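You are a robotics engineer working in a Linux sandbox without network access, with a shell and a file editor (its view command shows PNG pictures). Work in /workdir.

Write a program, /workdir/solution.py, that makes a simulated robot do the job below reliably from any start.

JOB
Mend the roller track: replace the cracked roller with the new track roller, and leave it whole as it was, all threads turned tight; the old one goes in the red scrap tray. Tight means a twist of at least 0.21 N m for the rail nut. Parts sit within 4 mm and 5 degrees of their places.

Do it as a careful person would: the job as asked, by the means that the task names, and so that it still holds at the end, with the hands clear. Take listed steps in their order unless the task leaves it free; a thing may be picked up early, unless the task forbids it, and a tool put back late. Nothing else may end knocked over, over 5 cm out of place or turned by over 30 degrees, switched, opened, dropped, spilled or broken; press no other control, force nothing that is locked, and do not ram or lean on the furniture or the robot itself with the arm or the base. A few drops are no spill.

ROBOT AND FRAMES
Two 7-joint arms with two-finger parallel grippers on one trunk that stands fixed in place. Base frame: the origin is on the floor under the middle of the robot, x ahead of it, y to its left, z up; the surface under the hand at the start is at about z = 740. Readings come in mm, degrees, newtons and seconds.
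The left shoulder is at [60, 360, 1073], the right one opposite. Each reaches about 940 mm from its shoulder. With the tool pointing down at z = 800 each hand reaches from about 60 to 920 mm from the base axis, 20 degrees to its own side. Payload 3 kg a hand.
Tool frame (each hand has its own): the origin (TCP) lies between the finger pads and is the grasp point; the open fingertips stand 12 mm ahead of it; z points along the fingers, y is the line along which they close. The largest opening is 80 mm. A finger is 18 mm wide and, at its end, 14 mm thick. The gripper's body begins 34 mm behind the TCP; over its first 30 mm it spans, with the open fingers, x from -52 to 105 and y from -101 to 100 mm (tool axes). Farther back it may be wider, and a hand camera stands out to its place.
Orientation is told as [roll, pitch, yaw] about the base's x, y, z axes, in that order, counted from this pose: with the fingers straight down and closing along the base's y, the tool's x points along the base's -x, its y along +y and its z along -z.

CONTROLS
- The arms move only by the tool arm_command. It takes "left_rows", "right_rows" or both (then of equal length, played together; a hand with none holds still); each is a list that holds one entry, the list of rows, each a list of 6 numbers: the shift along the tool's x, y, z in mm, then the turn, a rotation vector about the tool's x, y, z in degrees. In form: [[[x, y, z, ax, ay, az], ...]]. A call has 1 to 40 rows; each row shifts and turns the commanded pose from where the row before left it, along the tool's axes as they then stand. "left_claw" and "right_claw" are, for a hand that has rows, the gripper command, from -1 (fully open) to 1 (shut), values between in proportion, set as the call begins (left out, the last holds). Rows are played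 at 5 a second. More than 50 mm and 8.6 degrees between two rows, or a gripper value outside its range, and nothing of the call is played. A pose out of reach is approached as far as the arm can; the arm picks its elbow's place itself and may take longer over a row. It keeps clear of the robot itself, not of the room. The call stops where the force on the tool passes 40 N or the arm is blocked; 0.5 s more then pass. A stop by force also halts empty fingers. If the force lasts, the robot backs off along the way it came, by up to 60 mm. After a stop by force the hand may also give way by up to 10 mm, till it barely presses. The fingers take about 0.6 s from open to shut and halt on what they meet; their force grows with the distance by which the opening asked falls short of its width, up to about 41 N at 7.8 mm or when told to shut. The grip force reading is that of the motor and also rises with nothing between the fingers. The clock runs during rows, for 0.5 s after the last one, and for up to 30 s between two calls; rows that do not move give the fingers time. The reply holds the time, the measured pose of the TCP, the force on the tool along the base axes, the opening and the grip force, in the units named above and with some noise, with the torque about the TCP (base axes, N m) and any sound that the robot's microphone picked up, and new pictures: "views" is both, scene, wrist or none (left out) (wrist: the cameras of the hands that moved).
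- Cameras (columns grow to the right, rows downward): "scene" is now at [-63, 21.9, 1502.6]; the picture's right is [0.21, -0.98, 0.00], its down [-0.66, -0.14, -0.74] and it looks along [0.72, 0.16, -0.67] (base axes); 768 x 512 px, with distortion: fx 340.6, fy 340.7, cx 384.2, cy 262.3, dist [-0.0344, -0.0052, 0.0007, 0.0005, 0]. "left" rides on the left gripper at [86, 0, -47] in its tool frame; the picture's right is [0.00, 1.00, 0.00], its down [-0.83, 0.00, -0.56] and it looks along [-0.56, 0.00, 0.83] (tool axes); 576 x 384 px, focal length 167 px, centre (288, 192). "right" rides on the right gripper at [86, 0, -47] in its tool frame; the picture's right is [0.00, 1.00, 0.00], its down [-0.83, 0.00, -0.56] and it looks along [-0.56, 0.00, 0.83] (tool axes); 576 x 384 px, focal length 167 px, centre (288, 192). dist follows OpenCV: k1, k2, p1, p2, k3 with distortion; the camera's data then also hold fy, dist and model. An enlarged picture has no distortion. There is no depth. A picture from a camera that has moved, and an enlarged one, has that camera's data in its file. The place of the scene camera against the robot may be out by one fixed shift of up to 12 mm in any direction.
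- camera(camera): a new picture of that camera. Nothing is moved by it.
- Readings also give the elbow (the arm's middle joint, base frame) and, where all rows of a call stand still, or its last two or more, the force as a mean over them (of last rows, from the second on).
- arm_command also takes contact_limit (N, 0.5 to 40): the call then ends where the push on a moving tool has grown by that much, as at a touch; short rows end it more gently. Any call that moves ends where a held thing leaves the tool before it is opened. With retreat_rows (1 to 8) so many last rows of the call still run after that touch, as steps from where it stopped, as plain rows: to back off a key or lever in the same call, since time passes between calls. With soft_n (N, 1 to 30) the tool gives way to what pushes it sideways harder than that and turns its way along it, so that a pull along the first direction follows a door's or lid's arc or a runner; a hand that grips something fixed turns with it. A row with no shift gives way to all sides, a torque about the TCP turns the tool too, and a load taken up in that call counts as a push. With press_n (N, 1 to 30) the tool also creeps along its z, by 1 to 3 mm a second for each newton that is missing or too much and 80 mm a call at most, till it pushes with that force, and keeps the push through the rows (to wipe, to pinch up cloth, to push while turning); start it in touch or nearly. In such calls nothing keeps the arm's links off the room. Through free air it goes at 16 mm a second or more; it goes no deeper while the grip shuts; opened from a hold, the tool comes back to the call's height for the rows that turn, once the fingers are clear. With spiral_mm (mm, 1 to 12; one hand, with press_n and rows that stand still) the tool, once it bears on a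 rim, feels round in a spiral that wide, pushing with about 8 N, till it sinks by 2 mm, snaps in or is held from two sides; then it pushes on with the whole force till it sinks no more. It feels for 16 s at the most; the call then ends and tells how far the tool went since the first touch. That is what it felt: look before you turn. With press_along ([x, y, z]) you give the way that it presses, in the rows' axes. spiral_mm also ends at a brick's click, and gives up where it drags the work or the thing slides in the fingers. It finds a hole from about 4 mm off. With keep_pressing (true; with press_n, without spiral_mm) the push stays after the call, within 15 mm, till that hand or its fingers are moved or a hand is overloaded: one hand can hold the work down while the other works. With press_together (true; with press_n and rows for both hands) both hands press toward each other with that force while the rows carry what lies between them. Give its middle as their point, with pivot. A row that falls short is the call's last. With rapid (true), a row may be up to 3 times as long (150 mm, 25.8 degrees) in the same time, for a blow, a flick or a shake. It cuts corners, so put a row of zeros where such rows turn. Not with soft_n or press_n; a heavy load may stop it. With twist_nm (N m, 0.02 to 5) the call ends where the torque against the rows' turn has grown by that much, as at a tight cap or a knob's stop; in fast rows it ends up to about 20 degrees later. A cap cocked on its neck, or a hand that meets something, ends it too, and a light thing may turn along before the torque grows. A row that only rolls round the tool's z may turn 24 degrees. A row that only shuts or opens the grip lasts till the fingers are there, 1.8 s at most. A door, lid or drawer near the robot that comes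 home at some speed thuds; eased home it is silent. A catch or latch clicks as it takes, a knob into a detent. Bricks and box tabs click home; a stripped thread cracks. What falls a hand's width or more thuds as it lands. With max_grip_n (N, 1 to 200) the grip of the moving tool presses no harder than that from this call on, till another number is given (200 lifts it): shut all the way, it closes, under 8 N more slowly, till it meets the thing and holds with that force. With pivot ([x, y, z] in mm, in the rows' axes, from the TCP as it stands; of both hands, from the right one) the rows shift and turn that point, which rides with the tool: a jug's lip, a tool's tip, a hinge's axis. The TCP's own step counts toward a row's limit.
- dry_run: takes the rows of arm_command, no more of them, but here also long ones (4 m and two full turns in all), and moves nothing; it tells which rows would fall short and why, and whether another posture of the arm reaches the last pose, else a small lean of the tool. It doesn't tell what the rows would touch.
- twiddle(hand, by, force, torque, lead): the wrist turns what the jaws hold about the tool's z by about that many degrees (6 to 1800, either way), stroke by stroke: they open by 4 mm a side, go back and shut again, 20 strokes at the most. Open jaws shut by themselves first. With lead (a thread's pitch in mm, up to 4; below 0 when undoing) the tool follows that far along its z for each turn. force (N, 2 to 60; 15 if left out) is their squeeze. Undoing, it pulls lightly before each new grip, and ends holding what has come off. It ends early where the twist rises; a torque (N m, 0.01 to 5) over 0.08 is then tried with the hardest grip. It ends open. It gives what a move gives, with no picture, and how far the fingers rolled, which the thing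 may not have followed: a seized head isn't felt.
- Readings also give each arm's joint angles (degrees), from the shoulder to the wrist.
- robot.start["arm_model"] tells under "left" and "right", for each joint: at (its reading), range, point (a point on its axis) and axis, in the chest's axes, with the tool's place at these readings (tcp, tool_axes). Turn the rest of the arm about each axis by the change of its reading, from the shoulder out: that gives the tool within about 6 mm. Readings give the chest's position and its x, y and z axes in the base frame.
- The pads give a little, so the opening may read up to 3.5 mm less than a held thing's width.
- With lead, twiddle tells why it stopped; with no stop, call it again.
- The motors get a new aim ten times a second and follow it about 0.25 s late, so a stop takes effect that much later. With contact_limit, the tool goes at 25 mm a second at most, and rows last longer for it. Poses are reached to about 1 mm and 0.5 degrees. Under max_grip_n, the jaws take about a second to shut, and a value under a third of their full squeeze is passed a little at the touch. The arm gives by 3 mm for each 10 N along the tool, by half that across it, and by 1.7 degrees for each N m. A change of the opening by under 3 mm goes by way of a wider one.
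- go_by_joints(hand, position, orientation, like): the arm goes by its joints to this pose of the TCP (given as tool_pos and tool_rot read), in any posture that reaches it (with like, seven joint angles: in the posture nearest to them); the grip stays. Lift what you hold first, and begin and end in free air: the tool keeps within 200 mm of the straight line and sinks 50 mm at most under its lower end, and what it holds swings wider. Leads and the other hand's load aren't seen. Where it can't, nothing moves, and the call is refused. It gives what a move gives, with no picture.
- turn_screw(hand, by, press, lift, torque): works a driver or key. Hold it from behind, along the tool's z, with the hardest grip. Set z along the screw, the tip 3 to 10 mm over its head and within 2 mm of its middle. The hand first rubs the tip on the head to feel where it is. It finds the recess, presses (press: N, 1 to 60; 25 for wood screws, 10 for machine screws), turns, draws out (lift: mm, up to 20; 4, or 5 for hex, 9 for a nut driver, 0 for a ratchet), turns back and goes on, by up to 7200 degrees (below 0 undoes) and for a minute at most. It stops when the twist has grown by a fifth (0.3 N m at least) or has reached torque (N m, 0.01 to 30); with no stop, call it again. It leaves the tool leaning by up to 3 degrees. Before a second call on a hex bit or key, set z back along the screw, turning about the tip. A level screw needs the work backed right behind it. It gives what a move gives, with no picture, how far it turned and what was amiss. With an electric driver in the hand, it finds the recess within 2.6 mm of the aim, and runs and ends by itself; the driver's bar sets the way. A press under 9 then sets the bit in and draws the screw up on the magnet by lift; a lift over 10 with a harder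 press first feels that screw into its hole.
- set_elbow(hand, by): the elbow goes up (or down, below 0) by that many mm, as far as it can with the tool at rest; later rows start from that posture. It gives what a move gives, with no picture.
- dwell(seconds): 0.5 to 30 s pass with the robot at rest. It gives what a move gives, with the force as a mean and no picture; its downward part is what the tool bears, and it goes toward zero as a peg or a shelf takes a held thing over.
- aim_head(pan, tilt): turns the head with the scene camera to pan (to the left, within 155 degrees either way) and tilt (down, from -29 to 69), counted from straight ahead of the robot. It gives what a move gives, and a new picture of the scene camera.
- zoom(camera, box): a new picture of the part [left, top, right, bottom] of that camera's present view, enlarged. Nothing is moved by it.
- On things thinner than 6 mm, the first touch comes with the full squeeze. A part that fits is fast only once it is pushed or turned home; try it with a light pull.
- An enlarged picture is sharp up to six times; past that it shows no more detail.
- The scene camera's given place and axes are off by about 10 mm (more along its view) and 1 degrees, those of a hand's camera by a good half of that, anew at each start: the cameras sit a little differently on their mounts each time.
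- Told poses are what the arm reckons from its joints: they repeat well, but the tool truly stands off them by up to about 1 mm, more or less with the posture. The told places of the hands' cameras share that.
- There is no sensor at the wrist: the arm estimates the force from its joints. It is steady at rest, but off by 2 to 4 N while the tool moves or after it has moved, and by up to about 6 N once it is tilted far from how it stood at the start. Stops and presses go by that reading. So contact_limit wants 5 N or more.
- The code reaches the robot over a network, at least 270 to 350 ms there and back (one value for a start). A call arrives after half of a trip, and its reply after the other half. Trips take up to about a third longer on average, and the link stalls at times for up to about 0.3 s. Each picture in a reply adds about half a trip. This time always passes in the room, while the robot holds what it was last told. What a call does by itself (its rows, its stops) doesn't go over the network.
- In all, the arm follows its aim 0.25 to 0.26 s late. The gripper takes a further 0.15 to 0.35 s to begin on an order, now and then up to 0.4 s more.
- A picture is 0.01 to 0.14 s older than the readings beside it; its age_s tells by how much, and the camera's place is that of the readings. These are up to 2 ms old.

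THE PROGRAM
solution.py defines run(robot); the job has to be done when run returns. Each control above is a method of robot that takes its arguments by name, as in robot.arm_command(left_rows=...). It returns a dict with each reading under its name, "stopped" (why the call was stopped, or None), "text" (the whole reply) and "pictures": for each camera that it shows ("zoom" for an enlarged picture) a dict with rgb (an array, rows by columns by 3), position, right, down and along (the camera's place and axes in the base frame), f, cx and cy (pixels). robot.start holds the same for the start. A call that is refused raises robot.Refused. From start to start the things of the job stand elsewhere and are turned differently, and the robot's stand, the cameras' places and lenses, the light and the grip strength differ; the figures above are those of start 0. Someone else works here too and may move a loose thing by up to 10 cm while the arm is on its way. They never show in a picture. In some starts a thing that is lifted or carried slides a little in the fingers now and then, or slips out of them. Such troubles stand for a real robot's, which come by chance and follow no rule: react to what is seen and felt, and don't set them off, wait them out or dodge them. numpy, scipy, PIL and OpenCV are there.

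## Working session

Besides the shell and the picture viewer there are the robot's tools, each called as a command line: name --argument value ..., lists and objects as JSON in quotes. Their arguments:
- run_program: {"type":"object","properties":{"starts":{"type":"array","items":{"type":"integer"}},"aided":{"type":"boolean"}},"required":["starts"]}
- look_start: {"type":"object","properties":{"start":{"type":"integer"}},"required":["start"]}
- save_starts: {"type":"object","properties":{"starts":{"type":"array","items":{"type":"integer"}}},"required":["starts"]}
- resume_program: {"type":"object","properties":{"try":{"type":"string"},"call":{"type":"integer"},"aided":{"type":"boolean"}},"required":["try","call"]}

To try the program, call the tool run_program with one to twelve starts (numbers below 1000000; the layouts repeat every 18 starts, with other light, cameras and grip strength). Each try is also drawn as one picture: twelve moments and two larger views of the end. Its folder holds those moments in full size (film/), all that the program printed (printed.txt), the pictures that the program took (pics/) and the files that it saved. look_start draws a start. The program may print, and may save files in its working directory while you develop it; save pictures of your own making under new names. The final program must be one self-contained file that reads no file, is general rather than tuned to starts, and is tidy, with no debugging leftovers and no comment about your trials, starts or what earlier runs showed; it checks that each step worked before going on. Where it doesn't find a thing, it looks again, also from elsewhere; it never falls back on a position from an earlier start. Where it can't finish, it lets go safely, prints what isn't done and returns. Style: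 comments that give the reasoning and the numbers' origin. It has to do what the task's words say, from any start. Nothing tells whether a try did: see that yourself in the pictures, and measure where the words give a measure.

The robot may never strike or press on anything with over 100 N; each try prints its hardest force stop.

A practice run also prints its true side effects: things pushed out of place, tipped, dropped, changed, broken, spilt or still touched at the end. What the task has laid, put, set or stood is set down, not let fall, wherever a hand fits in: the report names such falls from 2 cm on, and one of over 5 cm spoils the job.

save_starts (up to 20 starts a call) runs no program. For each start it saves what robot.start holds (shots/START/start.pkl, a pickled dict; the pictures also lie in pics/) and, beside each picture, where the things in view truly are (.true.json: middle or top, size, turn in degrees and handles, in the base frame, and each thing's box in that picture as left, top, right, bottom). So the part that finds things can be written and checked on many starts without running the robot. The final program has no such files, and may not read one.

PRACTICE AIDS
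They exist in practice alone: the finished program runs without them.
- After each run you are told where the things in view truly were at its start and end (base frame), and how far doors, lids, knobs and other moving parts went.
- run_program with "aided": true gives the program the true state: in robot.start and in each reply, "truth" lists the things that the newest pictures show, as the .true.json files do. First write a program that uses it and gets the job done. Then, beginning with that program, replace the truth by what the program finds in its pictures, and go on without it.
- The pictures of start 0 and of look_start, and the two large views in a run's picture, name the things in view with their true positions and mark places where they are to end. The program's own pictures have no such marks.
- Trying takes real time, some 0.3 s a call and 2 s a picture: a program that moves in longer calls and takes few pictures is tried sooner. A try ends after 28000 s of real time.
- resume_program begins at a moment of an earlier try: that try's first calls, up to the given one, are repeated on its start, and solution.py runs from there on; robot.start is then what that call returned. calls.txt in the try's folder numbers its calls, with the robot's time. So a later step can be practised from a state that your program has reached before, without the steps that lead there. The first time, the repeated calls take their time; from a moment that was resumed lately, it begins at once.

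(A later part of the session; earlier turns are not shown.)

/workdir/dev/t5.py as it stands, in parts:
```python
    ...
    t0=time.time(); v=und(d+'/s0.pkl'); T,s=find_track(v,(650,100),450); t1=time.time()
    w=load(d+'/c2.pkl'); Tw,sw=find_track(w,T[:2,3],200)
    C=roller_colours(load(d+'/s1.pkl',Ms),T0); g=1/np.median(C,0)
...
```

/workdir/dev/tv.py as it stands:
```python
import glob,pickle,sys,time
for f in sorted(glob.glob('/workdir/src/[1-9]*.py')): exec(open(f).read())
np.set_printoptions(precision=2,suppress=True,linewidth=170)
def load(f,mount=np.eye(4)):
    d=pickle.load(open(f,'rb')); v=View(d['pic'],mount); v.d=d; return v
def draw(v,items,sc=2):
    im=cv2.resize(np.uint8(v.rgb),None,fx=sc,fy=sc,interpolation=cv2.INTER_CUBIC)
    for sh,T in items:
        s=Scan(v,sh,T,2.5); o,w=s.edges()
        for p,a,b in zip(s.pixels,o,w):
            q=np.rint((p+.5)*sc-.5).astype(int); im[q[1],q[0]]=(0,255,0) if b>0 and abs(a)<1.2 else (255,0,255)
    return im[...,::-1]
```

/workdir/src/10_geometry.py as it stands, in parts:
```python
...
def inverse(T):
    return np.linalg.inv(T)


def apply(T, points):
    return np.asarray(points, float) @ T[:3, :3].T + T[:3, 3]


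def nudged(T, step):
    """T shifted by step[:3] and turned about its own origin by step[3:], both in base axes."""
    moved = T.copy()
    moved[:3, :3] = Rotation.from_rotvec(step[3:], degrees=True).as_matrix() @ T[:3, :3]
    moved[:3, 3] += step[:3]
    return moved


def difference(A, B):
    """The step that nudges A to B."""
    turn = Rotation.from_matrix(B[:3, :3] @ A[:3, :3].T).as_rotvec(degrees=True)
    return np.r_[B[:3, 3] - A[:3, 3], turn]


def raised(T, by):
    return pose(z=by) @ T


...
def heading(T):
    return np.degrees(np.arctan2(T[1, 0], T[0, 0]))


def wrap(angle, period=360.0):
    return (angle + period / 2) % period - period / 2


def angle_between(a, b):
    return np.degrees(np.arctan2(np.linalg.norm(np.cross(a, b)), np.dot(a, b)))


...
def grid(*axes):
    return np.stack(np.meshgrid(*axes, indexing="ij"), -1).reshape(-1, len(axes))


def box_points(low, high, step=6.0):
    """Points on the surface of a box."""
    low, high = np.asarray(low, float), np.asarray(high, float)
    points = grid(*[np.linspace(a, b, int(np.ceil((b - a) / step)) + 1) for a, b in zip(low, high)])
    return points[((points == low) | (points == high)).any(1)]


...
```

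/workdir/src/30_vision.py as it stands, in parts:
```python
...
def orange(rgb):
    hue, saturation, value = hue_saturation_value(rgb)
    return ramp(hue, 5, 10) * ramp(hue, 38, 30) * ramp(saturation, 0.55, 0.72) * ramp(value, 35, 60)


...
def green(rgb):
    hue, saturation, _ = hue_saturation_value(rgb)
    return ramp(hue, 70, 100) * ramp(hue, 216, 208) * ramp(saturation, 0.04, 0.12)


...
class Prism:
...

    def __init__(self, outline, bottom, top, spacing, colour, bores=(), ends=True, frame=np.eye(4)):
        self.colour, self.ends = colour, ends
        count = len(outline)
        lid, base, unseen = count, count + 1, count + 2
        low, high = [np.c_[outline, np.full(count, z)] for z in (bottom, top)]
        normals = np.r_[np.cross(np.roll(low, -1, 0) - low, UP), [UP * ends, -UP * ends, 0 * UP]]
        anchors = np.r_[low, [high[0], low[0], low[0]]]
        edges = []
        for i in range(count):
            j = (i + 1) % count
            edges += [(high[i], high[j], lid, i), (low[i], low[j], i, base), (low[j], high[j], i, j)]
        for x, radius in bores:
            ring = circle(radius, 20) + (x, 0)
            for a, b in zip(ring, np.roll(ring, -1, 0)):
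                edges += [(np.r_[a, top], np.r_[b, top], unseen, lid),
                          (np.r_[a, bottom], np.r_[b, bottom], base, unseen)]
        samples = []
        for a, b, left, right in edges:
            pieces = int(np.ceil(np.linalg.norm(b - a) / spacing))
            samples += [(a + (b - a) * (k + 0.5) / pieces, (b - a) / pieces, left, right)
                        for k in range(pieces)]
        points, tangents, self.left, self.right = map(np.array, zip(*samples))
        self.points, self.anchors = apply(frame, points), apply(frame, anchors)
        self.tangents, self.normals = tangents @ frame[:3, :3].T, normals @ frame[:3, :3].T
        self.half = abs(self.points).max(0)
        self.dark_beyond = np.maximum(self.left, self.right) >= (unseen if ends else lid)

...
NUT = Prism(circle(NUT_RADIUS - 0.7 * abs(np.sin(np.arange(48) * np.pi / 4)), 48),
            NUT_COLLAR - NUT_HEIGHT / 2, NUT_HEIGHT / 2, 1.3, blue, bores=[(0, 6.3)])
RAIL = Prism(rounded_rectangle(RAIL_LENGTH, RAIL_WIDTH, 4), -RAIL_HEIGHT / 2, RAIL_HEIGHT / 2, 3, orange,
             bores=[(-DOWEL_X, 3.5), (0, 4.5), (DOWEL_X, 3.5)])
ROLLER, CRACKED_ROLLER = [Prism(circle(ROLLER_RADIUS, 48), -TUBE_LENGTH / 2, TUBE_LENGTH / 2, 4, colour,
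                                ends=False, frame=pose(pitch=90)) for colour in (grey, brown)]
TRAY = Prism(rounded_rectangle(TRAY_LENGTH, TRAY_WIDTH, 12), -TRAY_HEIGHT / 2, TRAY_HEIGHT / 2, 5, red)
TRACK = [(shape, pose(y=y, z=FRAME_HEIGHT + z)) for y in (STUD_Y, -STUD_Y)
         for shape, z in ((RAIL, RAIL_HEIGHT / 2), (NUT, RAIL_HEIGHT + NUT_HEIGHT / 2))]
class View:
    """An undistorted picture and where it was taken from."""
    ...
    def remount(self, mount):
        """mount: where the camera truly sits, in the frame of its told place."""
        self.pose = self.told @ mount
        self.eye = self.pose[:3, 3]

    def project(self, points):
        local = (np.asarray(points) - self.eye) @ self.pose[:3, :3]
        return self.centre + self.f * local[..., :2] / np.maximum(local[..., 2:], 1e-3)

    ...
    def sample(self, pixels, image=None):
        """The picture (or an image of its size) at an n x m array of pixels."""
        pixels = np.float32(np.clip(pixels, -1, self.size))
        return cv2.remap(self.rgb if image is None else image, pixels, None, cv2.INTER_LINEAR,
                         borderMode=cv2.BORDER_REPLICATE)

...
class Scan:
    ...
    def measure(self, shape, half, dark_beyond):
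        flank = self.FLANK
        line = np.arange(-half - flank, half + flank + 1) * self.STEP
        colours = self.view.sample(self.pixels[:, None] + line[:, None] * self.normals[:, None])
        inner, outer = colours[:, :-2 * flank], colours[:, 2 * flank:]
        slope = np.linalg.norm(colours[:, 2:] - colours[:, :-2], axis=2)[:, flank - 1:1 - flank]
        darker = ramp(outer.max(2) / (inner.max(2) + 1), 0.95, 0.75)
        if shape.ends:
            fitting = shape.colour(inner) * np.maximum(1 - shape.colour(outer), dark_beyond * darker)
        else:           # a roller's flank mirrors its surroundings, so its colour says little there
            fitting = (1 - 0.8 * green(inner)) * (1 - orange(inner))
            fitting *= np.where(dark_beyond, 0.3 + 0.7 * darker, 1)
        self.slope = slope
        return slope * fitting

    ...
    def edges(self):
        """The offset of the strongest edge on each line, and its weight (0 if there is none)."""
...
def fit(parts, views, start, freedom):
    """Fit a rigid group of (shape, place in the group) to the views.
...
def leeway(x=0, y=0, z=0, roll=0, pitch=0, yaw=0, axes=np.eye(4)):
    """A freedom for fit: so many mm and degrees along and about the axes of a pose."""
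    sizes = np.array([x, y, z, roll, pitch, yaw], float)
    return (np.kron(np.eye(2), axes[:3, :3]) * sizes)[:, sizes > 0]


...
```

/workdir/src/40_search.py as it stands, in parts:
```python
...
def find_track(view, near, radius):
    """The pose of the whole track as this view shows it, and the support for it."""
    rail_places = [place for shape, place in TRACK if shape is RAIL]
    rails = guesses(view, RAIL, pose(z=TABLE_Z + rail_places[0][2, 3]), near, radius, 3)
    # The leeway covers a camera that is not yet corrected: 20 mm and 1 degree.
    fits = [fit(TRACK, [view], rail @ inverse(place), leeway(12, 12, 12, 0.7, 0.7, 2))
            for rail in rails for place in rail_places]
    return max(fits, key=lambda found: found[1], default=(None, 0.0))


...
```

View /workdir/dev/v.png

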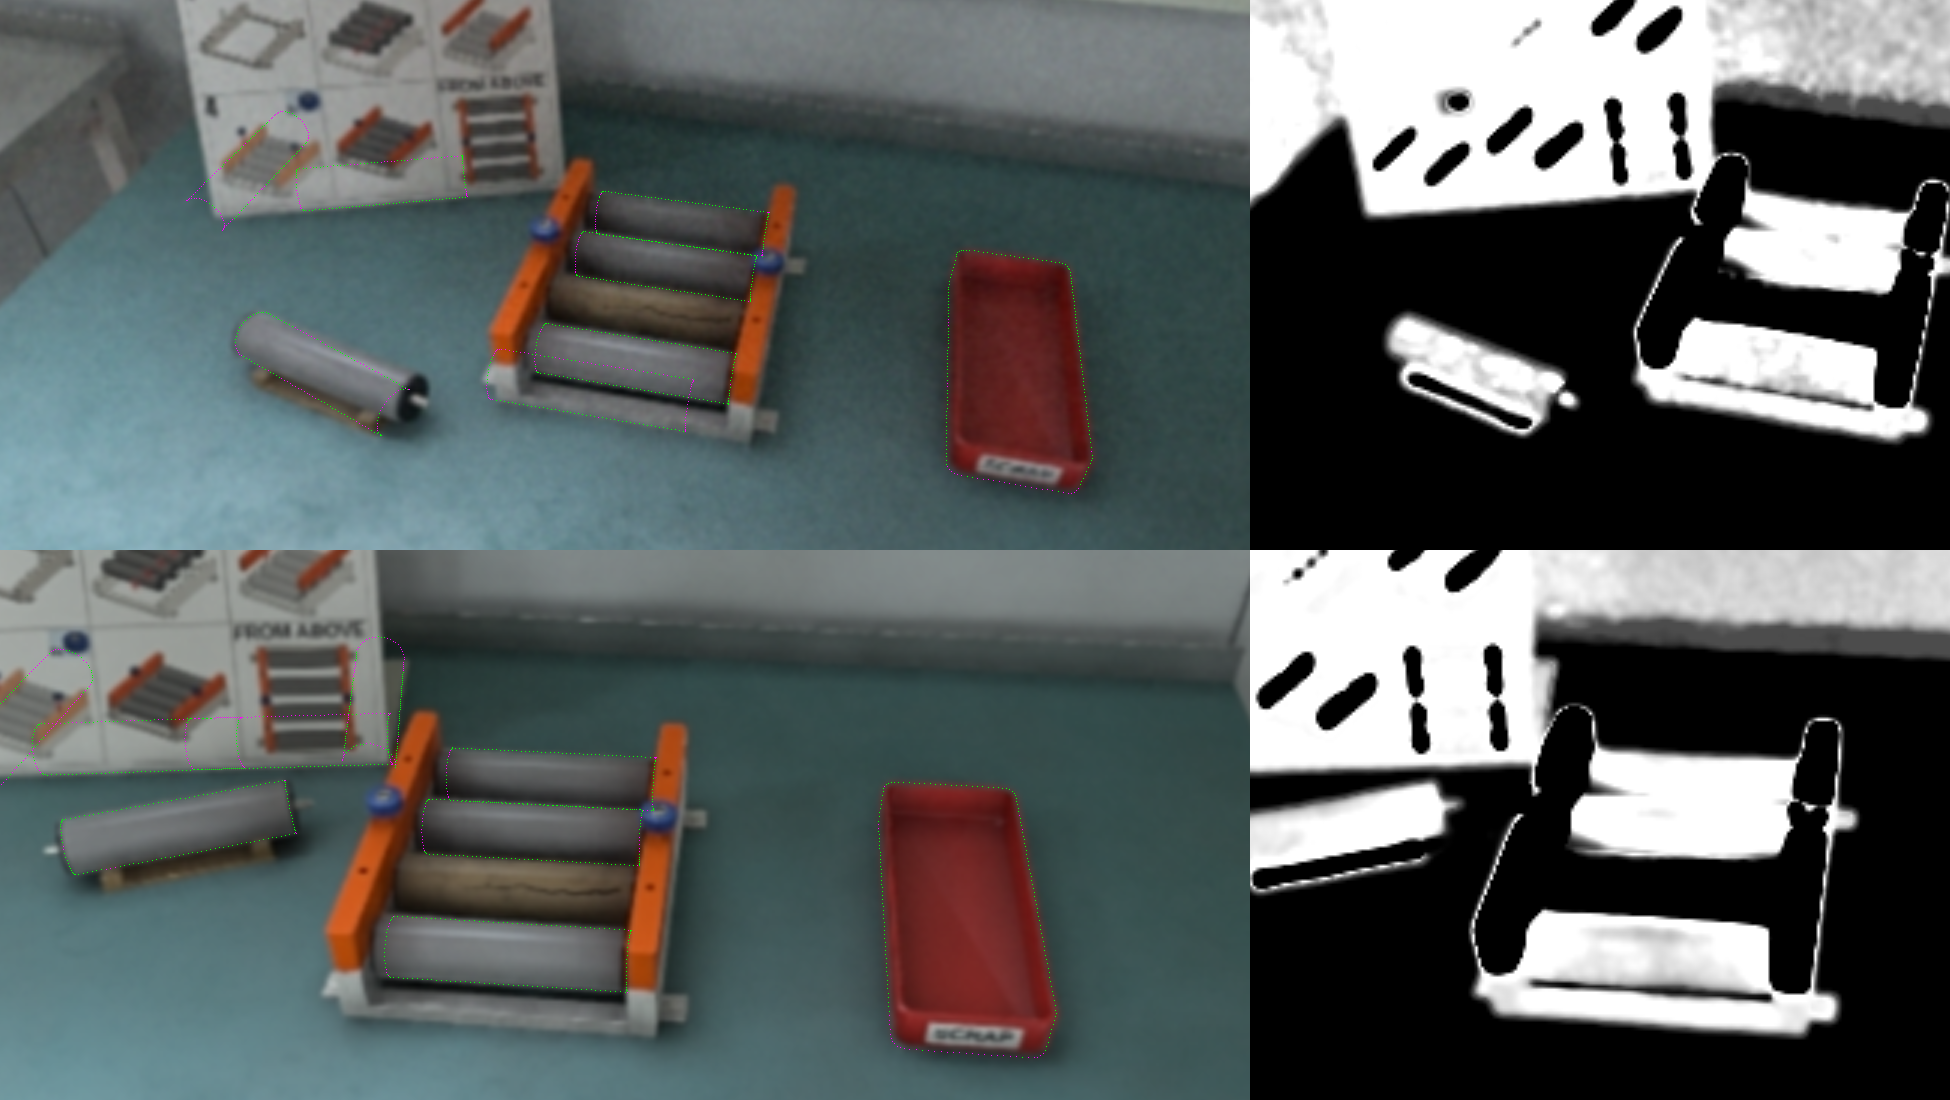

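```bash
cd /workdir && python3 - <<'EOF'
p='/workdir/src/30_vision.py'; s=open(p).read()
s=s.replace('''bores=(), ends=True, frame=np.eye(4)):''','''bores=(), ends=True, taper=0, frame=np.eye(4)):''')
s=s.replace('''        low, high = [np.c_[outline, np.full(count, z)] for z in (bottom, top)]
        normals = np.r_[np.cross(np.roll(low, -1, 0) - low, UP), [UP * ends, -UP * ends, 0 * UP]]''','''        low = np.c_[outline - taper * np.sign(outline), np.full(count, bottom)]
        high = np.c_[outline, np.full(count, top)]
        normals = np.r_[np.cross(np.roll(low, -1, 0) - low, high - low), [UP * ends, -UP * ends, 0 * UP]]''')
s=s.replace('''TRAY_HEIGHT / 2, 5, red)''','''TRAY_HEIGHT / 2, 5, red,
             taper=4)''')
s=s.replace('''            fitting = (1 - 0.8 * green(inner)) * (1 - orange(inner))
''','''            fitting = (1 - 0.6 * green(inner)) * (1 - orange(inner)) * (0.4 + 0.6 * shape.colour(inner))
''').replace("so its colour says little there","so its colour says less there")
open(p,'w').write(s)
p='/workdir/src/40_search.py'; s=open(p).read()
s=s.replace('''rail_places[0][2, 3]), near, radius, 3)''','''rail_places[0][2, 3]), near, radius + STUD_Y, 3)
    starts = [rail @ inverse(place) for rail in rails for place in rail_places]''')
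s=s.replace('''    fits = [fit(TRACK, [view], rail @ inverse(place), leeway(12, 12, 12, 0.7, 0.7, 2))
            for rail in rails for place in rail_places]''','''    fits = [fit(TRACK, [view], start, leeway(12, 12, 12, 0.7, 0.7, 2))
            for start in starts if abs(start[:2, 3] - near).max() < radius]''')
open(p,'w').write(s)
EOF
sed -i 's/T\[:2,3\],200/T[:2,3],100/' dev/t5.py; python3 dev/t5.py | cut -c1-200
cat > src/50_robot.py <<'EOF'
# --------------------------------------------------------------------------------------------
# The robot. A hand's frame lies at its TCP with z away from the fingertips and its camera
# toward -x, so that its pose reads just as tool_pos and tool_rot do.
# --------------------------------------------------------------------------------------------

class Setback(Exception):
    """A step went wrong in a way that a new attempt may mend."""


class Failure(Exception):
    """The job can't be finished."""


TOOL = np.diag([-1.0, 1.0, -1.0, 1.0])      # the tool's frame in the hand's
STILL = [0.0] * 6
WRIST_LOW, WRIST_HIGH = -209.0, 119.0       # range of the last joint, from the arm's model
REACH = 800.0       # from under the shoulder, with the fingers down near the table
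TOUCH = 7.0         # N; a moving arm's force reading is off by up to 4
HARDEST = 200.0     # the grip limit that lifts all limits


def gripper_boxes(opening):
    """The hand as boxes (low corner, high corner): body, camera, wrist and the slanting fingers."""
    boxes = [((-26, -101, 34), (26, 101, 100)), ((-105, -25, 34), (-26, 25, 80)),
             ((-52, -52, 70), (52, 52, 150)), ((-90, -90, 150), (90, 90, 260))]
    for bottom, top, thickness in ((-12, 0, 15), (0, 12, 22), (12, 34, 45)):
        inner, outer = opening / 2, opening / 2 + thickness
        boxes += [((-9, inner, bottom), (9, outer, top)), ((-9, -outer, bottom), (9, -inner, top))]
    return np.array(boxes, float)


def gripper_points(opening):
    """Points on all faces of the hand that look down."""
    return np.concatenate([box_points(low, (*high[:2], low[2]), 6 if low[2] < 70 else 15)
                           for low, high in gripper_boxes(opening)])


class Camera:
    """A camera, with what has been learnt about its true place and its colour cast."""

    def __init__(self, rig, name, carrier=lambda: np.eye(4)):
        self.rig, self.name, self.carrier = rig, name, carrier
        self.mount, self.gains = np.eye(4), np.ones(3)
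        self.take_place(rig.readings)

    def take_place(self, reply):
        self.whole = View(reply["pictures"][self.name], np.eye(4))
        self.seat = inverse(self.carrier()) @ self.whole.told

    def look(self, points=None):
        """A new view, enlarged round the points. Zooming also takes the distortion out."""
        size = self.whole.size
        middle, scale = size / 2, 1.0
        if points is not None:
            self.whole.remount(inverse(self.whole.told) @ self.carrier() @ self.seat @ self.mount)
            pixels = np.clip(self.whole.project(points), 0, size)
            scale = max(*np.ptp(pixels, axis=0) / size, 1 / 5)
            middle = np.clip((pixels.min(0) + pixels.max(0)) / 2, scale * size / 2, size - scale * size / 2)
        box = np.rint(np.r_[middle - scale * size / 2, middle + scale * size / 2]).astype(int).tolist()
        picture = self.rig.call("zoom", camera=self.name, box=box)["pictures"]["zoom"]
        grippers = [(arm.pose(), gripper_boxes(arm.width())) for arm in self.rig.arms]
        return View(picture, self.mount, self.gains, grippers)


class Arm:
    def __init__(self, rig, name):
        self.rig, self.name = rig, name
        self.side = 1 if name == "left" else -1
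        self.shoulder = np.array([60.0, 360.0 * self.side])
        self.aside = pose(330, 590 * self.side, 1080)       # out of the scene camera's view of the table
        self.aim = self.pose()                              # the commanded pose, from which rows count
        self.load, self.held = None, None                   # the part in the fingers and its pose in them
        self.camera = Camera(rig, name, self.pose)

    def read(self, reading):
        return self.rig.readings[f"{self.name}_{reading}"]

    def pose(self):
        return pose(*self.read("tool_pos"), *self.read("tool_rot"))

    def width(self):
        return self.read("width")

    def stretch(self, T):
        return np.linalg.norm(T[:2, 3] - self.shoulder)

    def bearing(self, T):
        return np.degrees(np.arctan2(*(T[:2, 3] - self.shoulder)[::-1]))

    def winding(self, T):
        """The last joint's angle at this pose, to about 13 degrees (the elbow's place has a say)."""
        middle = (WRIST_LOW + WRIST_HIGH) / 2
        return middle + wrap(self.side * (heading(T) - self.bearing(T)) - middle)

    def wound(self, T, winding):
        """The pose at T's place, fingers down, with the last joint at about this angle."""
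        return pose(*T[:3, 3], yaw=self.bearing(T) + self.side * winding)

    def can_turn_to(self, T):
        return WRIST_LOW + 20 < self.winding(T) < WRIST_HIGH - 20

    def way(self, start, goal, step):
        """Poses from start to goal, a row apart, turning the way round that the wrist allows."""
        a, b = [np.r_[T[:3, 3], Rotation.from_matrix(T[:3, :3]).as_euler("xyz", degrees=True)[:2],
                      self.bearing(T) + self.side * self.winding(T)] for T in (start, goal)]
        count = max(np.linalg.norm((b - a)[:3]) / step, abs(b - a)[3:].sum() / 8, 1)
        return [pose(*at) for at in np.linspace(a, b, int(np.ceil(count - 1e-6)) + 1)]

    def command(self, control, **arguments):
        """Call a control that moves this arm, and see that the load is still there."""
        reply = self.rig.call(control, **arguments)
        self.aim = self.pose()
        if self.load and self.width() < self.load.width - 5:
            lost, self.load = self.load, None
            lost.pose = self.aim @ self.held
            raise Setback(f"the {lost.name} has left the fingers")
        return reply

    def play(self, rows, opening=None, **options):
        """Play rows; returns why they were stopped, or None."""
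        if opening is not None:
            options[f"{self.name}_claw"] = float(np.clip(1 - opening / 40, -1, 1))
        for first in range(0, len(rows), 40):
            batch, meant = np.array(rows[first:first + 40], float), self.aim @ TOOL
            for row in batch:
                meant = meant @ nudged(np.eye(4), row)
            reply = self.command("arm_command", **{f"{self.name}_rows": [batch.tolist()]}, **options)
            if reply["stopped"]:
                return reply["stopped"]
            # After plain rows the robot keeps its commanded pose, which the tool misses a little.
            miss = difference(meant @ TOOL, self.aim)
            if "press_n" not in options and abs(miss).max() < 3:
                self.aim = nudged(meant @ TOOL, 0.25 * miss)
        return None

    def move(self, *goals, step=40.0, **options):
        """Go straight from goal to goal; returns why the move was stopped, or None."""
        for _ in range(3):
            path = [self.aim]
            for goal in goals:
                path += self.way(path[-1], goal, step)[1:]
            rows = [difference(np.eye(4), TOOL @ inverse(a) @ b @ TOOL) for a, b in zip(path, path[1:])]
            stopped = self.play(rows, **options)
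            if stopped or abs(difference(self.pose(), goals[-1])).max() < 3:
                return stopped
            nearest = np.argmin([np.linalg.norm(difference(self.pose(), goal)) for goal in goals])
            goals = goals[nearest:]
        raise Setback(f"the {self.name} arm falls short of its goal")

    def lower(self, goal):
        """Feel the way down to 4 mm past goal; returns how far above goal the hand ends.

        A stop takes 0.25 s and the arm gives 3 mm for 10 N, so 15 mm/s adds about 12 N to a touch."""
        self.move(raised(goal, -4), step=3, contact_limit=TOUCH)
        return self.pose()[2, 3] - goal[2, 3]

    def stroke(self, sense, opening, advance=0.0, **options):
        """Set the fingers, then roll the wrist clockwise (sense 1) or back to near the end of its
        range, advancing so many mm for a turn. Returns the degrees rolled and the stop, if any."""
        start = self.read("joint angles")[6]
        end = WRIST_LOW + 20 if sense * self.side > 0 else WRIST_HIGH - 20
        by = self.side * (start - end)
        count = int(abs(by) / 24) + 1
        rows = [STILL] * 3 + [[0, 0, advance * by / 360 / count, 0, 0, by / count]] * count
        stopped = self.play(rows, opening, **options)
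        return abs(self.read("joint angles")[6] - start), stopped

    def let_go(self):
        """Open the fingers just clear of the load."""
        part, self.load = self.load, None
        part.pose = self.pose() @ self.held
        self.play([STILL], part.opening)


class Rig:
    """The robot with its newest readings."""

    def __init__(self, robot):
        self.robot, self.readings = robot, dict(robot.start)
        self.scene = Camera(self, "scene")
        self.left, self.right = self.arms = Arm(self, "left"), Arm(self, "right")

    def call(self, control, **arguments):
        try:
            reply = getattr(self.robot, control)(**arguments)
        except self.robot.Refused as refusal:
            raise Setback(f"{control} was refused: {refusal}") from refusal
        self.readings.update(reply)
        return reply


EOF
cat > src/60_bench.py <<'EOF'
# --------------------------------------------------------------------------------------------
# The bench: what is where, and where there is room for a hand or a part.
# --------------------------------------------------------------------------------------------

class Part:
    """A loose thing, with its pose as last seen, its home on the track and its spot on the table."""

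    # The size of its box, and how far above its middle the TCP holds it. The fingertips stand
    # 12 mm ahead of the TCP and have to clear what the part lies on, and the gripper's body has
    # to clear the stud that sticks out of a rail.
    KINDS = {NUT: ((2 * NUT_RADIUS, 2 * NUT_RADIUS, NUT_HEIGHT), 5.5),
             RAIL: ((RAIL_LENGTH, RAIL_WIDTH, RAIL_HEIGHT), 8.0),
             ROLLER: ((AXLE_LENGTH, 2 * ROLLER_RADIUS, 2 * ROLLER_RADIUS), 1.0),
             CRACKED_ROLLER: ((AXLE_LENGTH, 2 * ROLLER_RADIUS, 2 * ROLLER_RADIUS), 1.0),
             TRAY: ((TRAY_LENGTH, TRAY_WIDTH, TRAY_HEIGHT), None)}

    def __init__(self, name, shape, home=None):
        self.name, self.shape = name, shape
        self.pose, self.home, self.spot = home, home, None
        size, self.grip_height = self.KINDS[shape]
        self.half = np.array(size) / 2
        self.width = size[1]
        self.opening = self.width + 12      # no more fits between two of the track's rollers
        self.is_roller = shape in (ROLLER, CRACKED_ROLLER)

    def corners(self, T, margin=0.0):
        return apply(T, (self.half + margin) * grid((-1, 1), (-1, 1), (-1, 1)))

    def points(self):
        return box_points(-self.half, self.half)

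    def is_home(self, shift, turn):
        """Whether it was last seen within so many mm and degrees of its home."""
        if self.home is None:
            return False
        axis = 2 if self.shape is NUT else 0
        askew = abs(wrap(angle_between(self.pose[:3, axis], self.home[:3, axis]), 180))
        return np.linalg.norm(self.pose[:3, 3] - self.home[:3, 3]) < shift and askew < turn


class Bench:
    """Maps of the table, as arrays of square cells over all that the arms can reach."""

    CELL = 3.0
    XS, YS = np.arange(120, 1130, CELL), np.arange(-700, 1000, CELL)

    def __init__(self):
        self.places = grid(self.XS, self.YS, [TABLE_Z]).reshape(len(self.XS), len(self.YS), 3)
        self.ground = np.full(self.places.shape[:2], TABLE_Z)       # the top of all but the loose parts
        self.parts = []

    def cells(self, points):
        index = np.rint((np.asarray(points)[..., :2] - self.places[0, 0, :2]) / self.CELL).astype(int)
        return tuple(np.moveaxis(np.clip(index, 0, np.array(self.ground.shape) - 1), -1, 0))

    def stamp(self, relief, corners):
        """Raise the relief, under the hull of some points, to the highest of them."""
        covered = np.zeros(relief.shape, np.uint8)
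        cv2.fillConvexPoly(covered, cv2.convexHull(np.int32(np.c_[self.cells(corners)[::-1]])), 1)
        np.maximum(relief, covered * corners[:, 2].max(), out=relief)

    def chart(self, view, track):
        """Enter the track's frame, and whatever else the scene view shows that isn't bare table."""
        boxes = [grid((-FRAME_LENGTH / 2, FRAME_LENGTH / 2), (-width / 2, width / 2), (0, height))
                 for width, height in ((FRAME_WIDTH, FRAME_HEIGHT), (FEET_WIDTH, FEET_HEIGHT))]
        boxes += [grid((x - 4, x + 4), (y - 4, y + 4), (0, top)) for y in (STUD_Y, -STUD_Y)
                  for x, top in ((-DOWEL_X, DOWEL_TOP), (0, STUD_TOP), (DOWEL_X, DOWEL_TOP))]
        frame = [apply(track, box) for box in boxes]
        smooth = cv2.GaussianBlur(view.rgb, (0, 0), 1.2)
        bare = green(smooth) > 0.1
        table_value = np.median(smooth.max(2)[bare & (smooth.max(2) > 45)])
        bare = np.uint8(ndimage.binary_opening(bare & (smooth.max(2) > 0.4 * table_value), iterations=2))
        for corners in frame + [part.corners(part.pose, 3) for part in self.parts]:
            cv2.fillConvexPoly(bare, cv2.convexHull(np.int32(np.rint(view.project(corners)))), 1)
        other = np.float32(ndimage.binary_opening(bare == 0, iterations=2))
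        # A thing is tall, like the leaflet's board, if it hides the table right up to 180 mm above
        # its foot. The rest is taken as low, which also keeps parts off the table's edges.
        hidden = [view.sample(view.project(self.places + z * UP), other) > 0.5 for z in range(0, 181, 10)]
        self.ground = TABLE_Z + np.where(np.all(hidden, 0), 280, hidden[0] * REST_HEIGHT)
        for corners in frame:
            self.stamp(self.ground, corners)

    def relief(self, without, margin):
        """The top of everything but one part, each thing widened by margin."""
        relief = self.ground.copy()
        for part in self.parts:
            if part is not without:
                self.stamp(relief, part.corners(part.pose))
        cells = 2 * round(margin / self.CELL) + 1
        return cv2.dilate(relief, cv2.getStructuringElement(cv2.MORPH_ELLIPSE, (cells, cells)))

    def headroom(self, relief, T, points):
        """How far points that ride with T could sink before one of them meets the relief."""
        points = apply(T, points)
        return (points[:, 2] - relief[self.cells(points)]).min()

    def free_spot(self, part, arms):
        """The pose nearest to its home at which the part can lie on bare table for these arms."""
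        relief = self.relief(part, 0)
        for other in self.parts:
            if other is not part and other.spot is not None:
                self.stamp(relief, other.corners(other.spot))
        room = ndimage.distance_transform_edt(relief <= TABLE_Z) * self.CELL
        relief = ndimage.maximum_filter(relief, 7)
        hand, centres = gripper_points(part.opening), self.places[::3, ::3].reshape(-1, 3)
        plan = np.r_[box_points(-part.half * (1, 1, 0), part.half * (1, 1, 0), 15),
                     grid([0], np.array([-1, 1]) * (part.opening / 2 + 12), [0])]
        for arm in arms:
            stretch = np.linalg.norm(centres[:, :2] - arm.shoulder, axis=1)
            centres = centres[(stretch > 330) & (stretch < REACH - 30)]
        options = []
        for yaw in (0, -30, -60, -90, -120, -150):
            gap = room[self.cells(centres[:, None] + apply(pose(yaw=yaw), plan))].min(1)
            turn = abs(wrap(yaw - heading(part.home))) * (part.shape is not NUT)
            cost = np.linalg.norm(centres - part.home[:3, 3], axis=1) + turn + 5 * np.maximum(45 - gap, 0)
            options += [(c, *centre[:2], yaw) for c, centre in zip(cost[gap > 15], centres[gap > 15])]
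        for _, x, y, yaw in sorted(options):
            spot = pose(x, y, TABLE_Z + part.half[2], yaw=yaw)
            if arms[0].can_turn_to(spot) and self.headroom(relief, raised(spot, part.grip_height), hand) > 2:
                return spot
        raise Failure(f"there is no room on the table for the {part.name}")

    def grasp(self, part, arm):
        """The best pose of the hand round a part at which the hand meets nothing else."""
        if part.is_home(3, 2) and part.shape is not NUT:
            return raised(part.pose, part.grip_height)
        options = []
        if part.shape is NUT:
            options += [(abs(winding + 45), raised(arm.wound(part.pose, winding), part.grip_height))
                        for winding in range(-180, 91, 15)]
        else:
            # A round roller can also be gripped with the hand leaning away from what is beside it.
            for turn, shift, lean in grid((0, 180), np.arange(-80, 81, 8), (0, -7, 7, -14, 14)):
                if part.is_roller or lean == 0:
                    T = part.pose @ pose(shift, yaw=turn) @ pose(roll=lean) @ pose(z=part.grip_height + abs(lean) / 7)
                    awkward = abs(arm.winding(T) + 45) / 20 if part.is_roller else turn
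                    options.append((abs(shift) + abs(lean) + awkward, T))
        relief, hand = self.relief(part, 4), gripper_points(part.opening)
        for _, T in sorted(options, key=lambda option: option[0]):
            if arm.can_turn_to(T) and self.headroom(relief, T, hand) > 1:
                return T
        raise Failure(f"the hand doesn't fit round the {part.name}")


EOF
```

```text
0 [ 2.77 -5.24 35.44 -0.24] 0.76 [ 1.18 14.77  6.43 -0.26] 0.72 0.4 0.5 [(4, 0.66), (301, 0.92), (830, 0.36), (313, 0.71), (367, 0.82), (385, 0.44), (425, 0.8), (259, 0.54)]
     tray [(array([-0.02,  0.74, -0.73,  0.15]), 0.87), (array([ 54.68, -69.29,  -0.78,  67.65]), 0.08), (array([-134.69,  -74.88,    0.71,   44.9 ]), 0.05)]
1 [34.93  3.81 11.54 -0.39] 0.75 [10.43  0.51  2.15 -0.03] 0.77 0.4 0.3 [(337, 0.94), (33, 0.9), (304, 0.84), (241, 0.45), (186, 0.68), (327, 0.82), (346, 0.42), (379, 0.56)]
     tray [(array([63.06,  1.77,  0.11,  0.45]), 0.65), (array([-110.03,  -55.19,   -0.96,   51.75]), 0.02)]
10 [ 16.74 -12.65  17.22  -0.66] 0.76 [ 2.02  0.4   3.68 -0.18] 0.76 0.4 0.5 [(3, 0.98), (286, 0.9), (382, 0.48), (357, 0.67), (362, 0.82), (492, 0.37), (426, 0.87), (244, 0.47)]
     tray [(array([25.74,  1.83, -0.69, -0.22]), 0.68), (array([-120.84,    2.41,    0.44,    0.15]), 0.36), (array([20.49, 61.17, -1.39, 47.09]), 0.07)]
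12 [10.96 -1.98 -7.11  0.11] 0.75 [-4.71  4.46  2.49  0.21] 0.72 0.4 0.4 [(5, 0.94), (344, 0.97), (337, 0.85), (319, 0.87), (283, 0.36), (245, 0.43), (147, 0.6), (153, 0.52)]
     tray [(array([24.75,  1.27,  1.17,  0.22]), 0.67), (array([ 49.72, -66.  ,  -0.77,  63.13]), 0.07), (array([-133.86,  -65.34,    0.34,   36.57]), 0.05)]
14 [-3.28 -2.73 -1.79  0.26] 0.67 [-0.85 -0.39 -7.88  0.53] 0.73 0.4 0.4 [(388, 0.9), (37, 0.6), (350, 0.83), (1027, 0.37), (110, 0.41), (192, 0.55), (157, 0.57), (195, 0.51)]
     tray [(array([-0.11,  1.65, -0.29,  0.17]), 0.83), (array([-108.88,  -82.25,    0.77,   53.99]), 0.05), (array([163.17,   0.04,  -0.29,  -1.43]), 0.25)]
15 [ 17.22 -11.13  18.47  -0.93] 0.74 [-2.58  3.85 -2.22  0.24] 0.81 0.5 0.5 [(2, 0.97), (183, 0.84), (397, 0.38), (326, 0.84), (468, 0.62), (403, 0.82), (626, 0.45), (620, 0.35)]
     tray [(array([26.51,  1.55, -0.09, -0.24]), 0.68), (array([-136.45,  -46.31,   -0.54,   52.08]), 0.03), (array([-147.19,   38.11,   -0.19,  -44.81]), 0.03)]
2 [-19.76  18.35  21.08  -0.28] 0.70 [ 0.06 -8.2  -5.95 -0.58] 0.75 0.4 0.5 [(5, 0.99), (221, 0.51), (307, 0.76), (197, 0.52), (299, 0.89), (345, 0.84), (257, 0.64), (286, 0.5)]
     tray [(array([-0.77,  1.24, -0.21, -0.04]), 0.85), (array([-110.45,  -78.39,    0.92,   49.36]), 0.05), (array([153.8 ,   0.82,  -1.  ,   0.  ]), 0.32)]
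4 [ 8.86 -0.89  3.6  -0.02] 0.73 [-2.89  3.26  5.06  0.29] 0.78 0.5 0.6 [(236, 0.92), (2, 0.92), (198, 0.87), (233, 0.65), (243, 0.55), (406, 0.42), (232, 0.93), (289, 0.39)]
     tray [(array([ 1.98,  0.88, -2.06, -0.16]), 0.86), (array([-106.38,  -80.93,    0.76,   54.66]), 0.07), (array([  9.72, -76.96,   1.12,  48.47]), 0.07)]
5 [-8.54 -2.12 12.47 -0.09] 0.71 [ 2.65 -0.8   1.4   0.35] 0.80 0.5 0.4 [(201, 0.88), (816, 0.38), (196, 0.69), (279, 0.66), (2, 0.73), (454, 0.44), (242, 0.36), (238, 0.78)]
     tray [(array([24.72,  1.58,  0.66, -0.04]), 0.69), (array([-138.46,  -53.33,   -1.04,   52.58]), 0.03), (array([-144.78,   36.26,    0.02,  -44.48]), 0.05)]
7 [ 2.67  4.34  8.28 -0.19] 0.75 [  4.19  -8.67 -10.49   0.38] 0.71 0.5 0.6 [(3, 0.98), (220, 0.55), (294, 0.93), (337, 0.72), (256, 0.62), (391, 0.91), (218, 0.53), (368, 0.45)]
     tray [(array([ 1.26,  0.78, -1.66, -0.24]), 0.85), (array([-107.97,  -77.52,    1.18,   52.58]), 0.06), (array([157.41,  -1.02,  -1.08,  -1.  ]), 0.3)]
```

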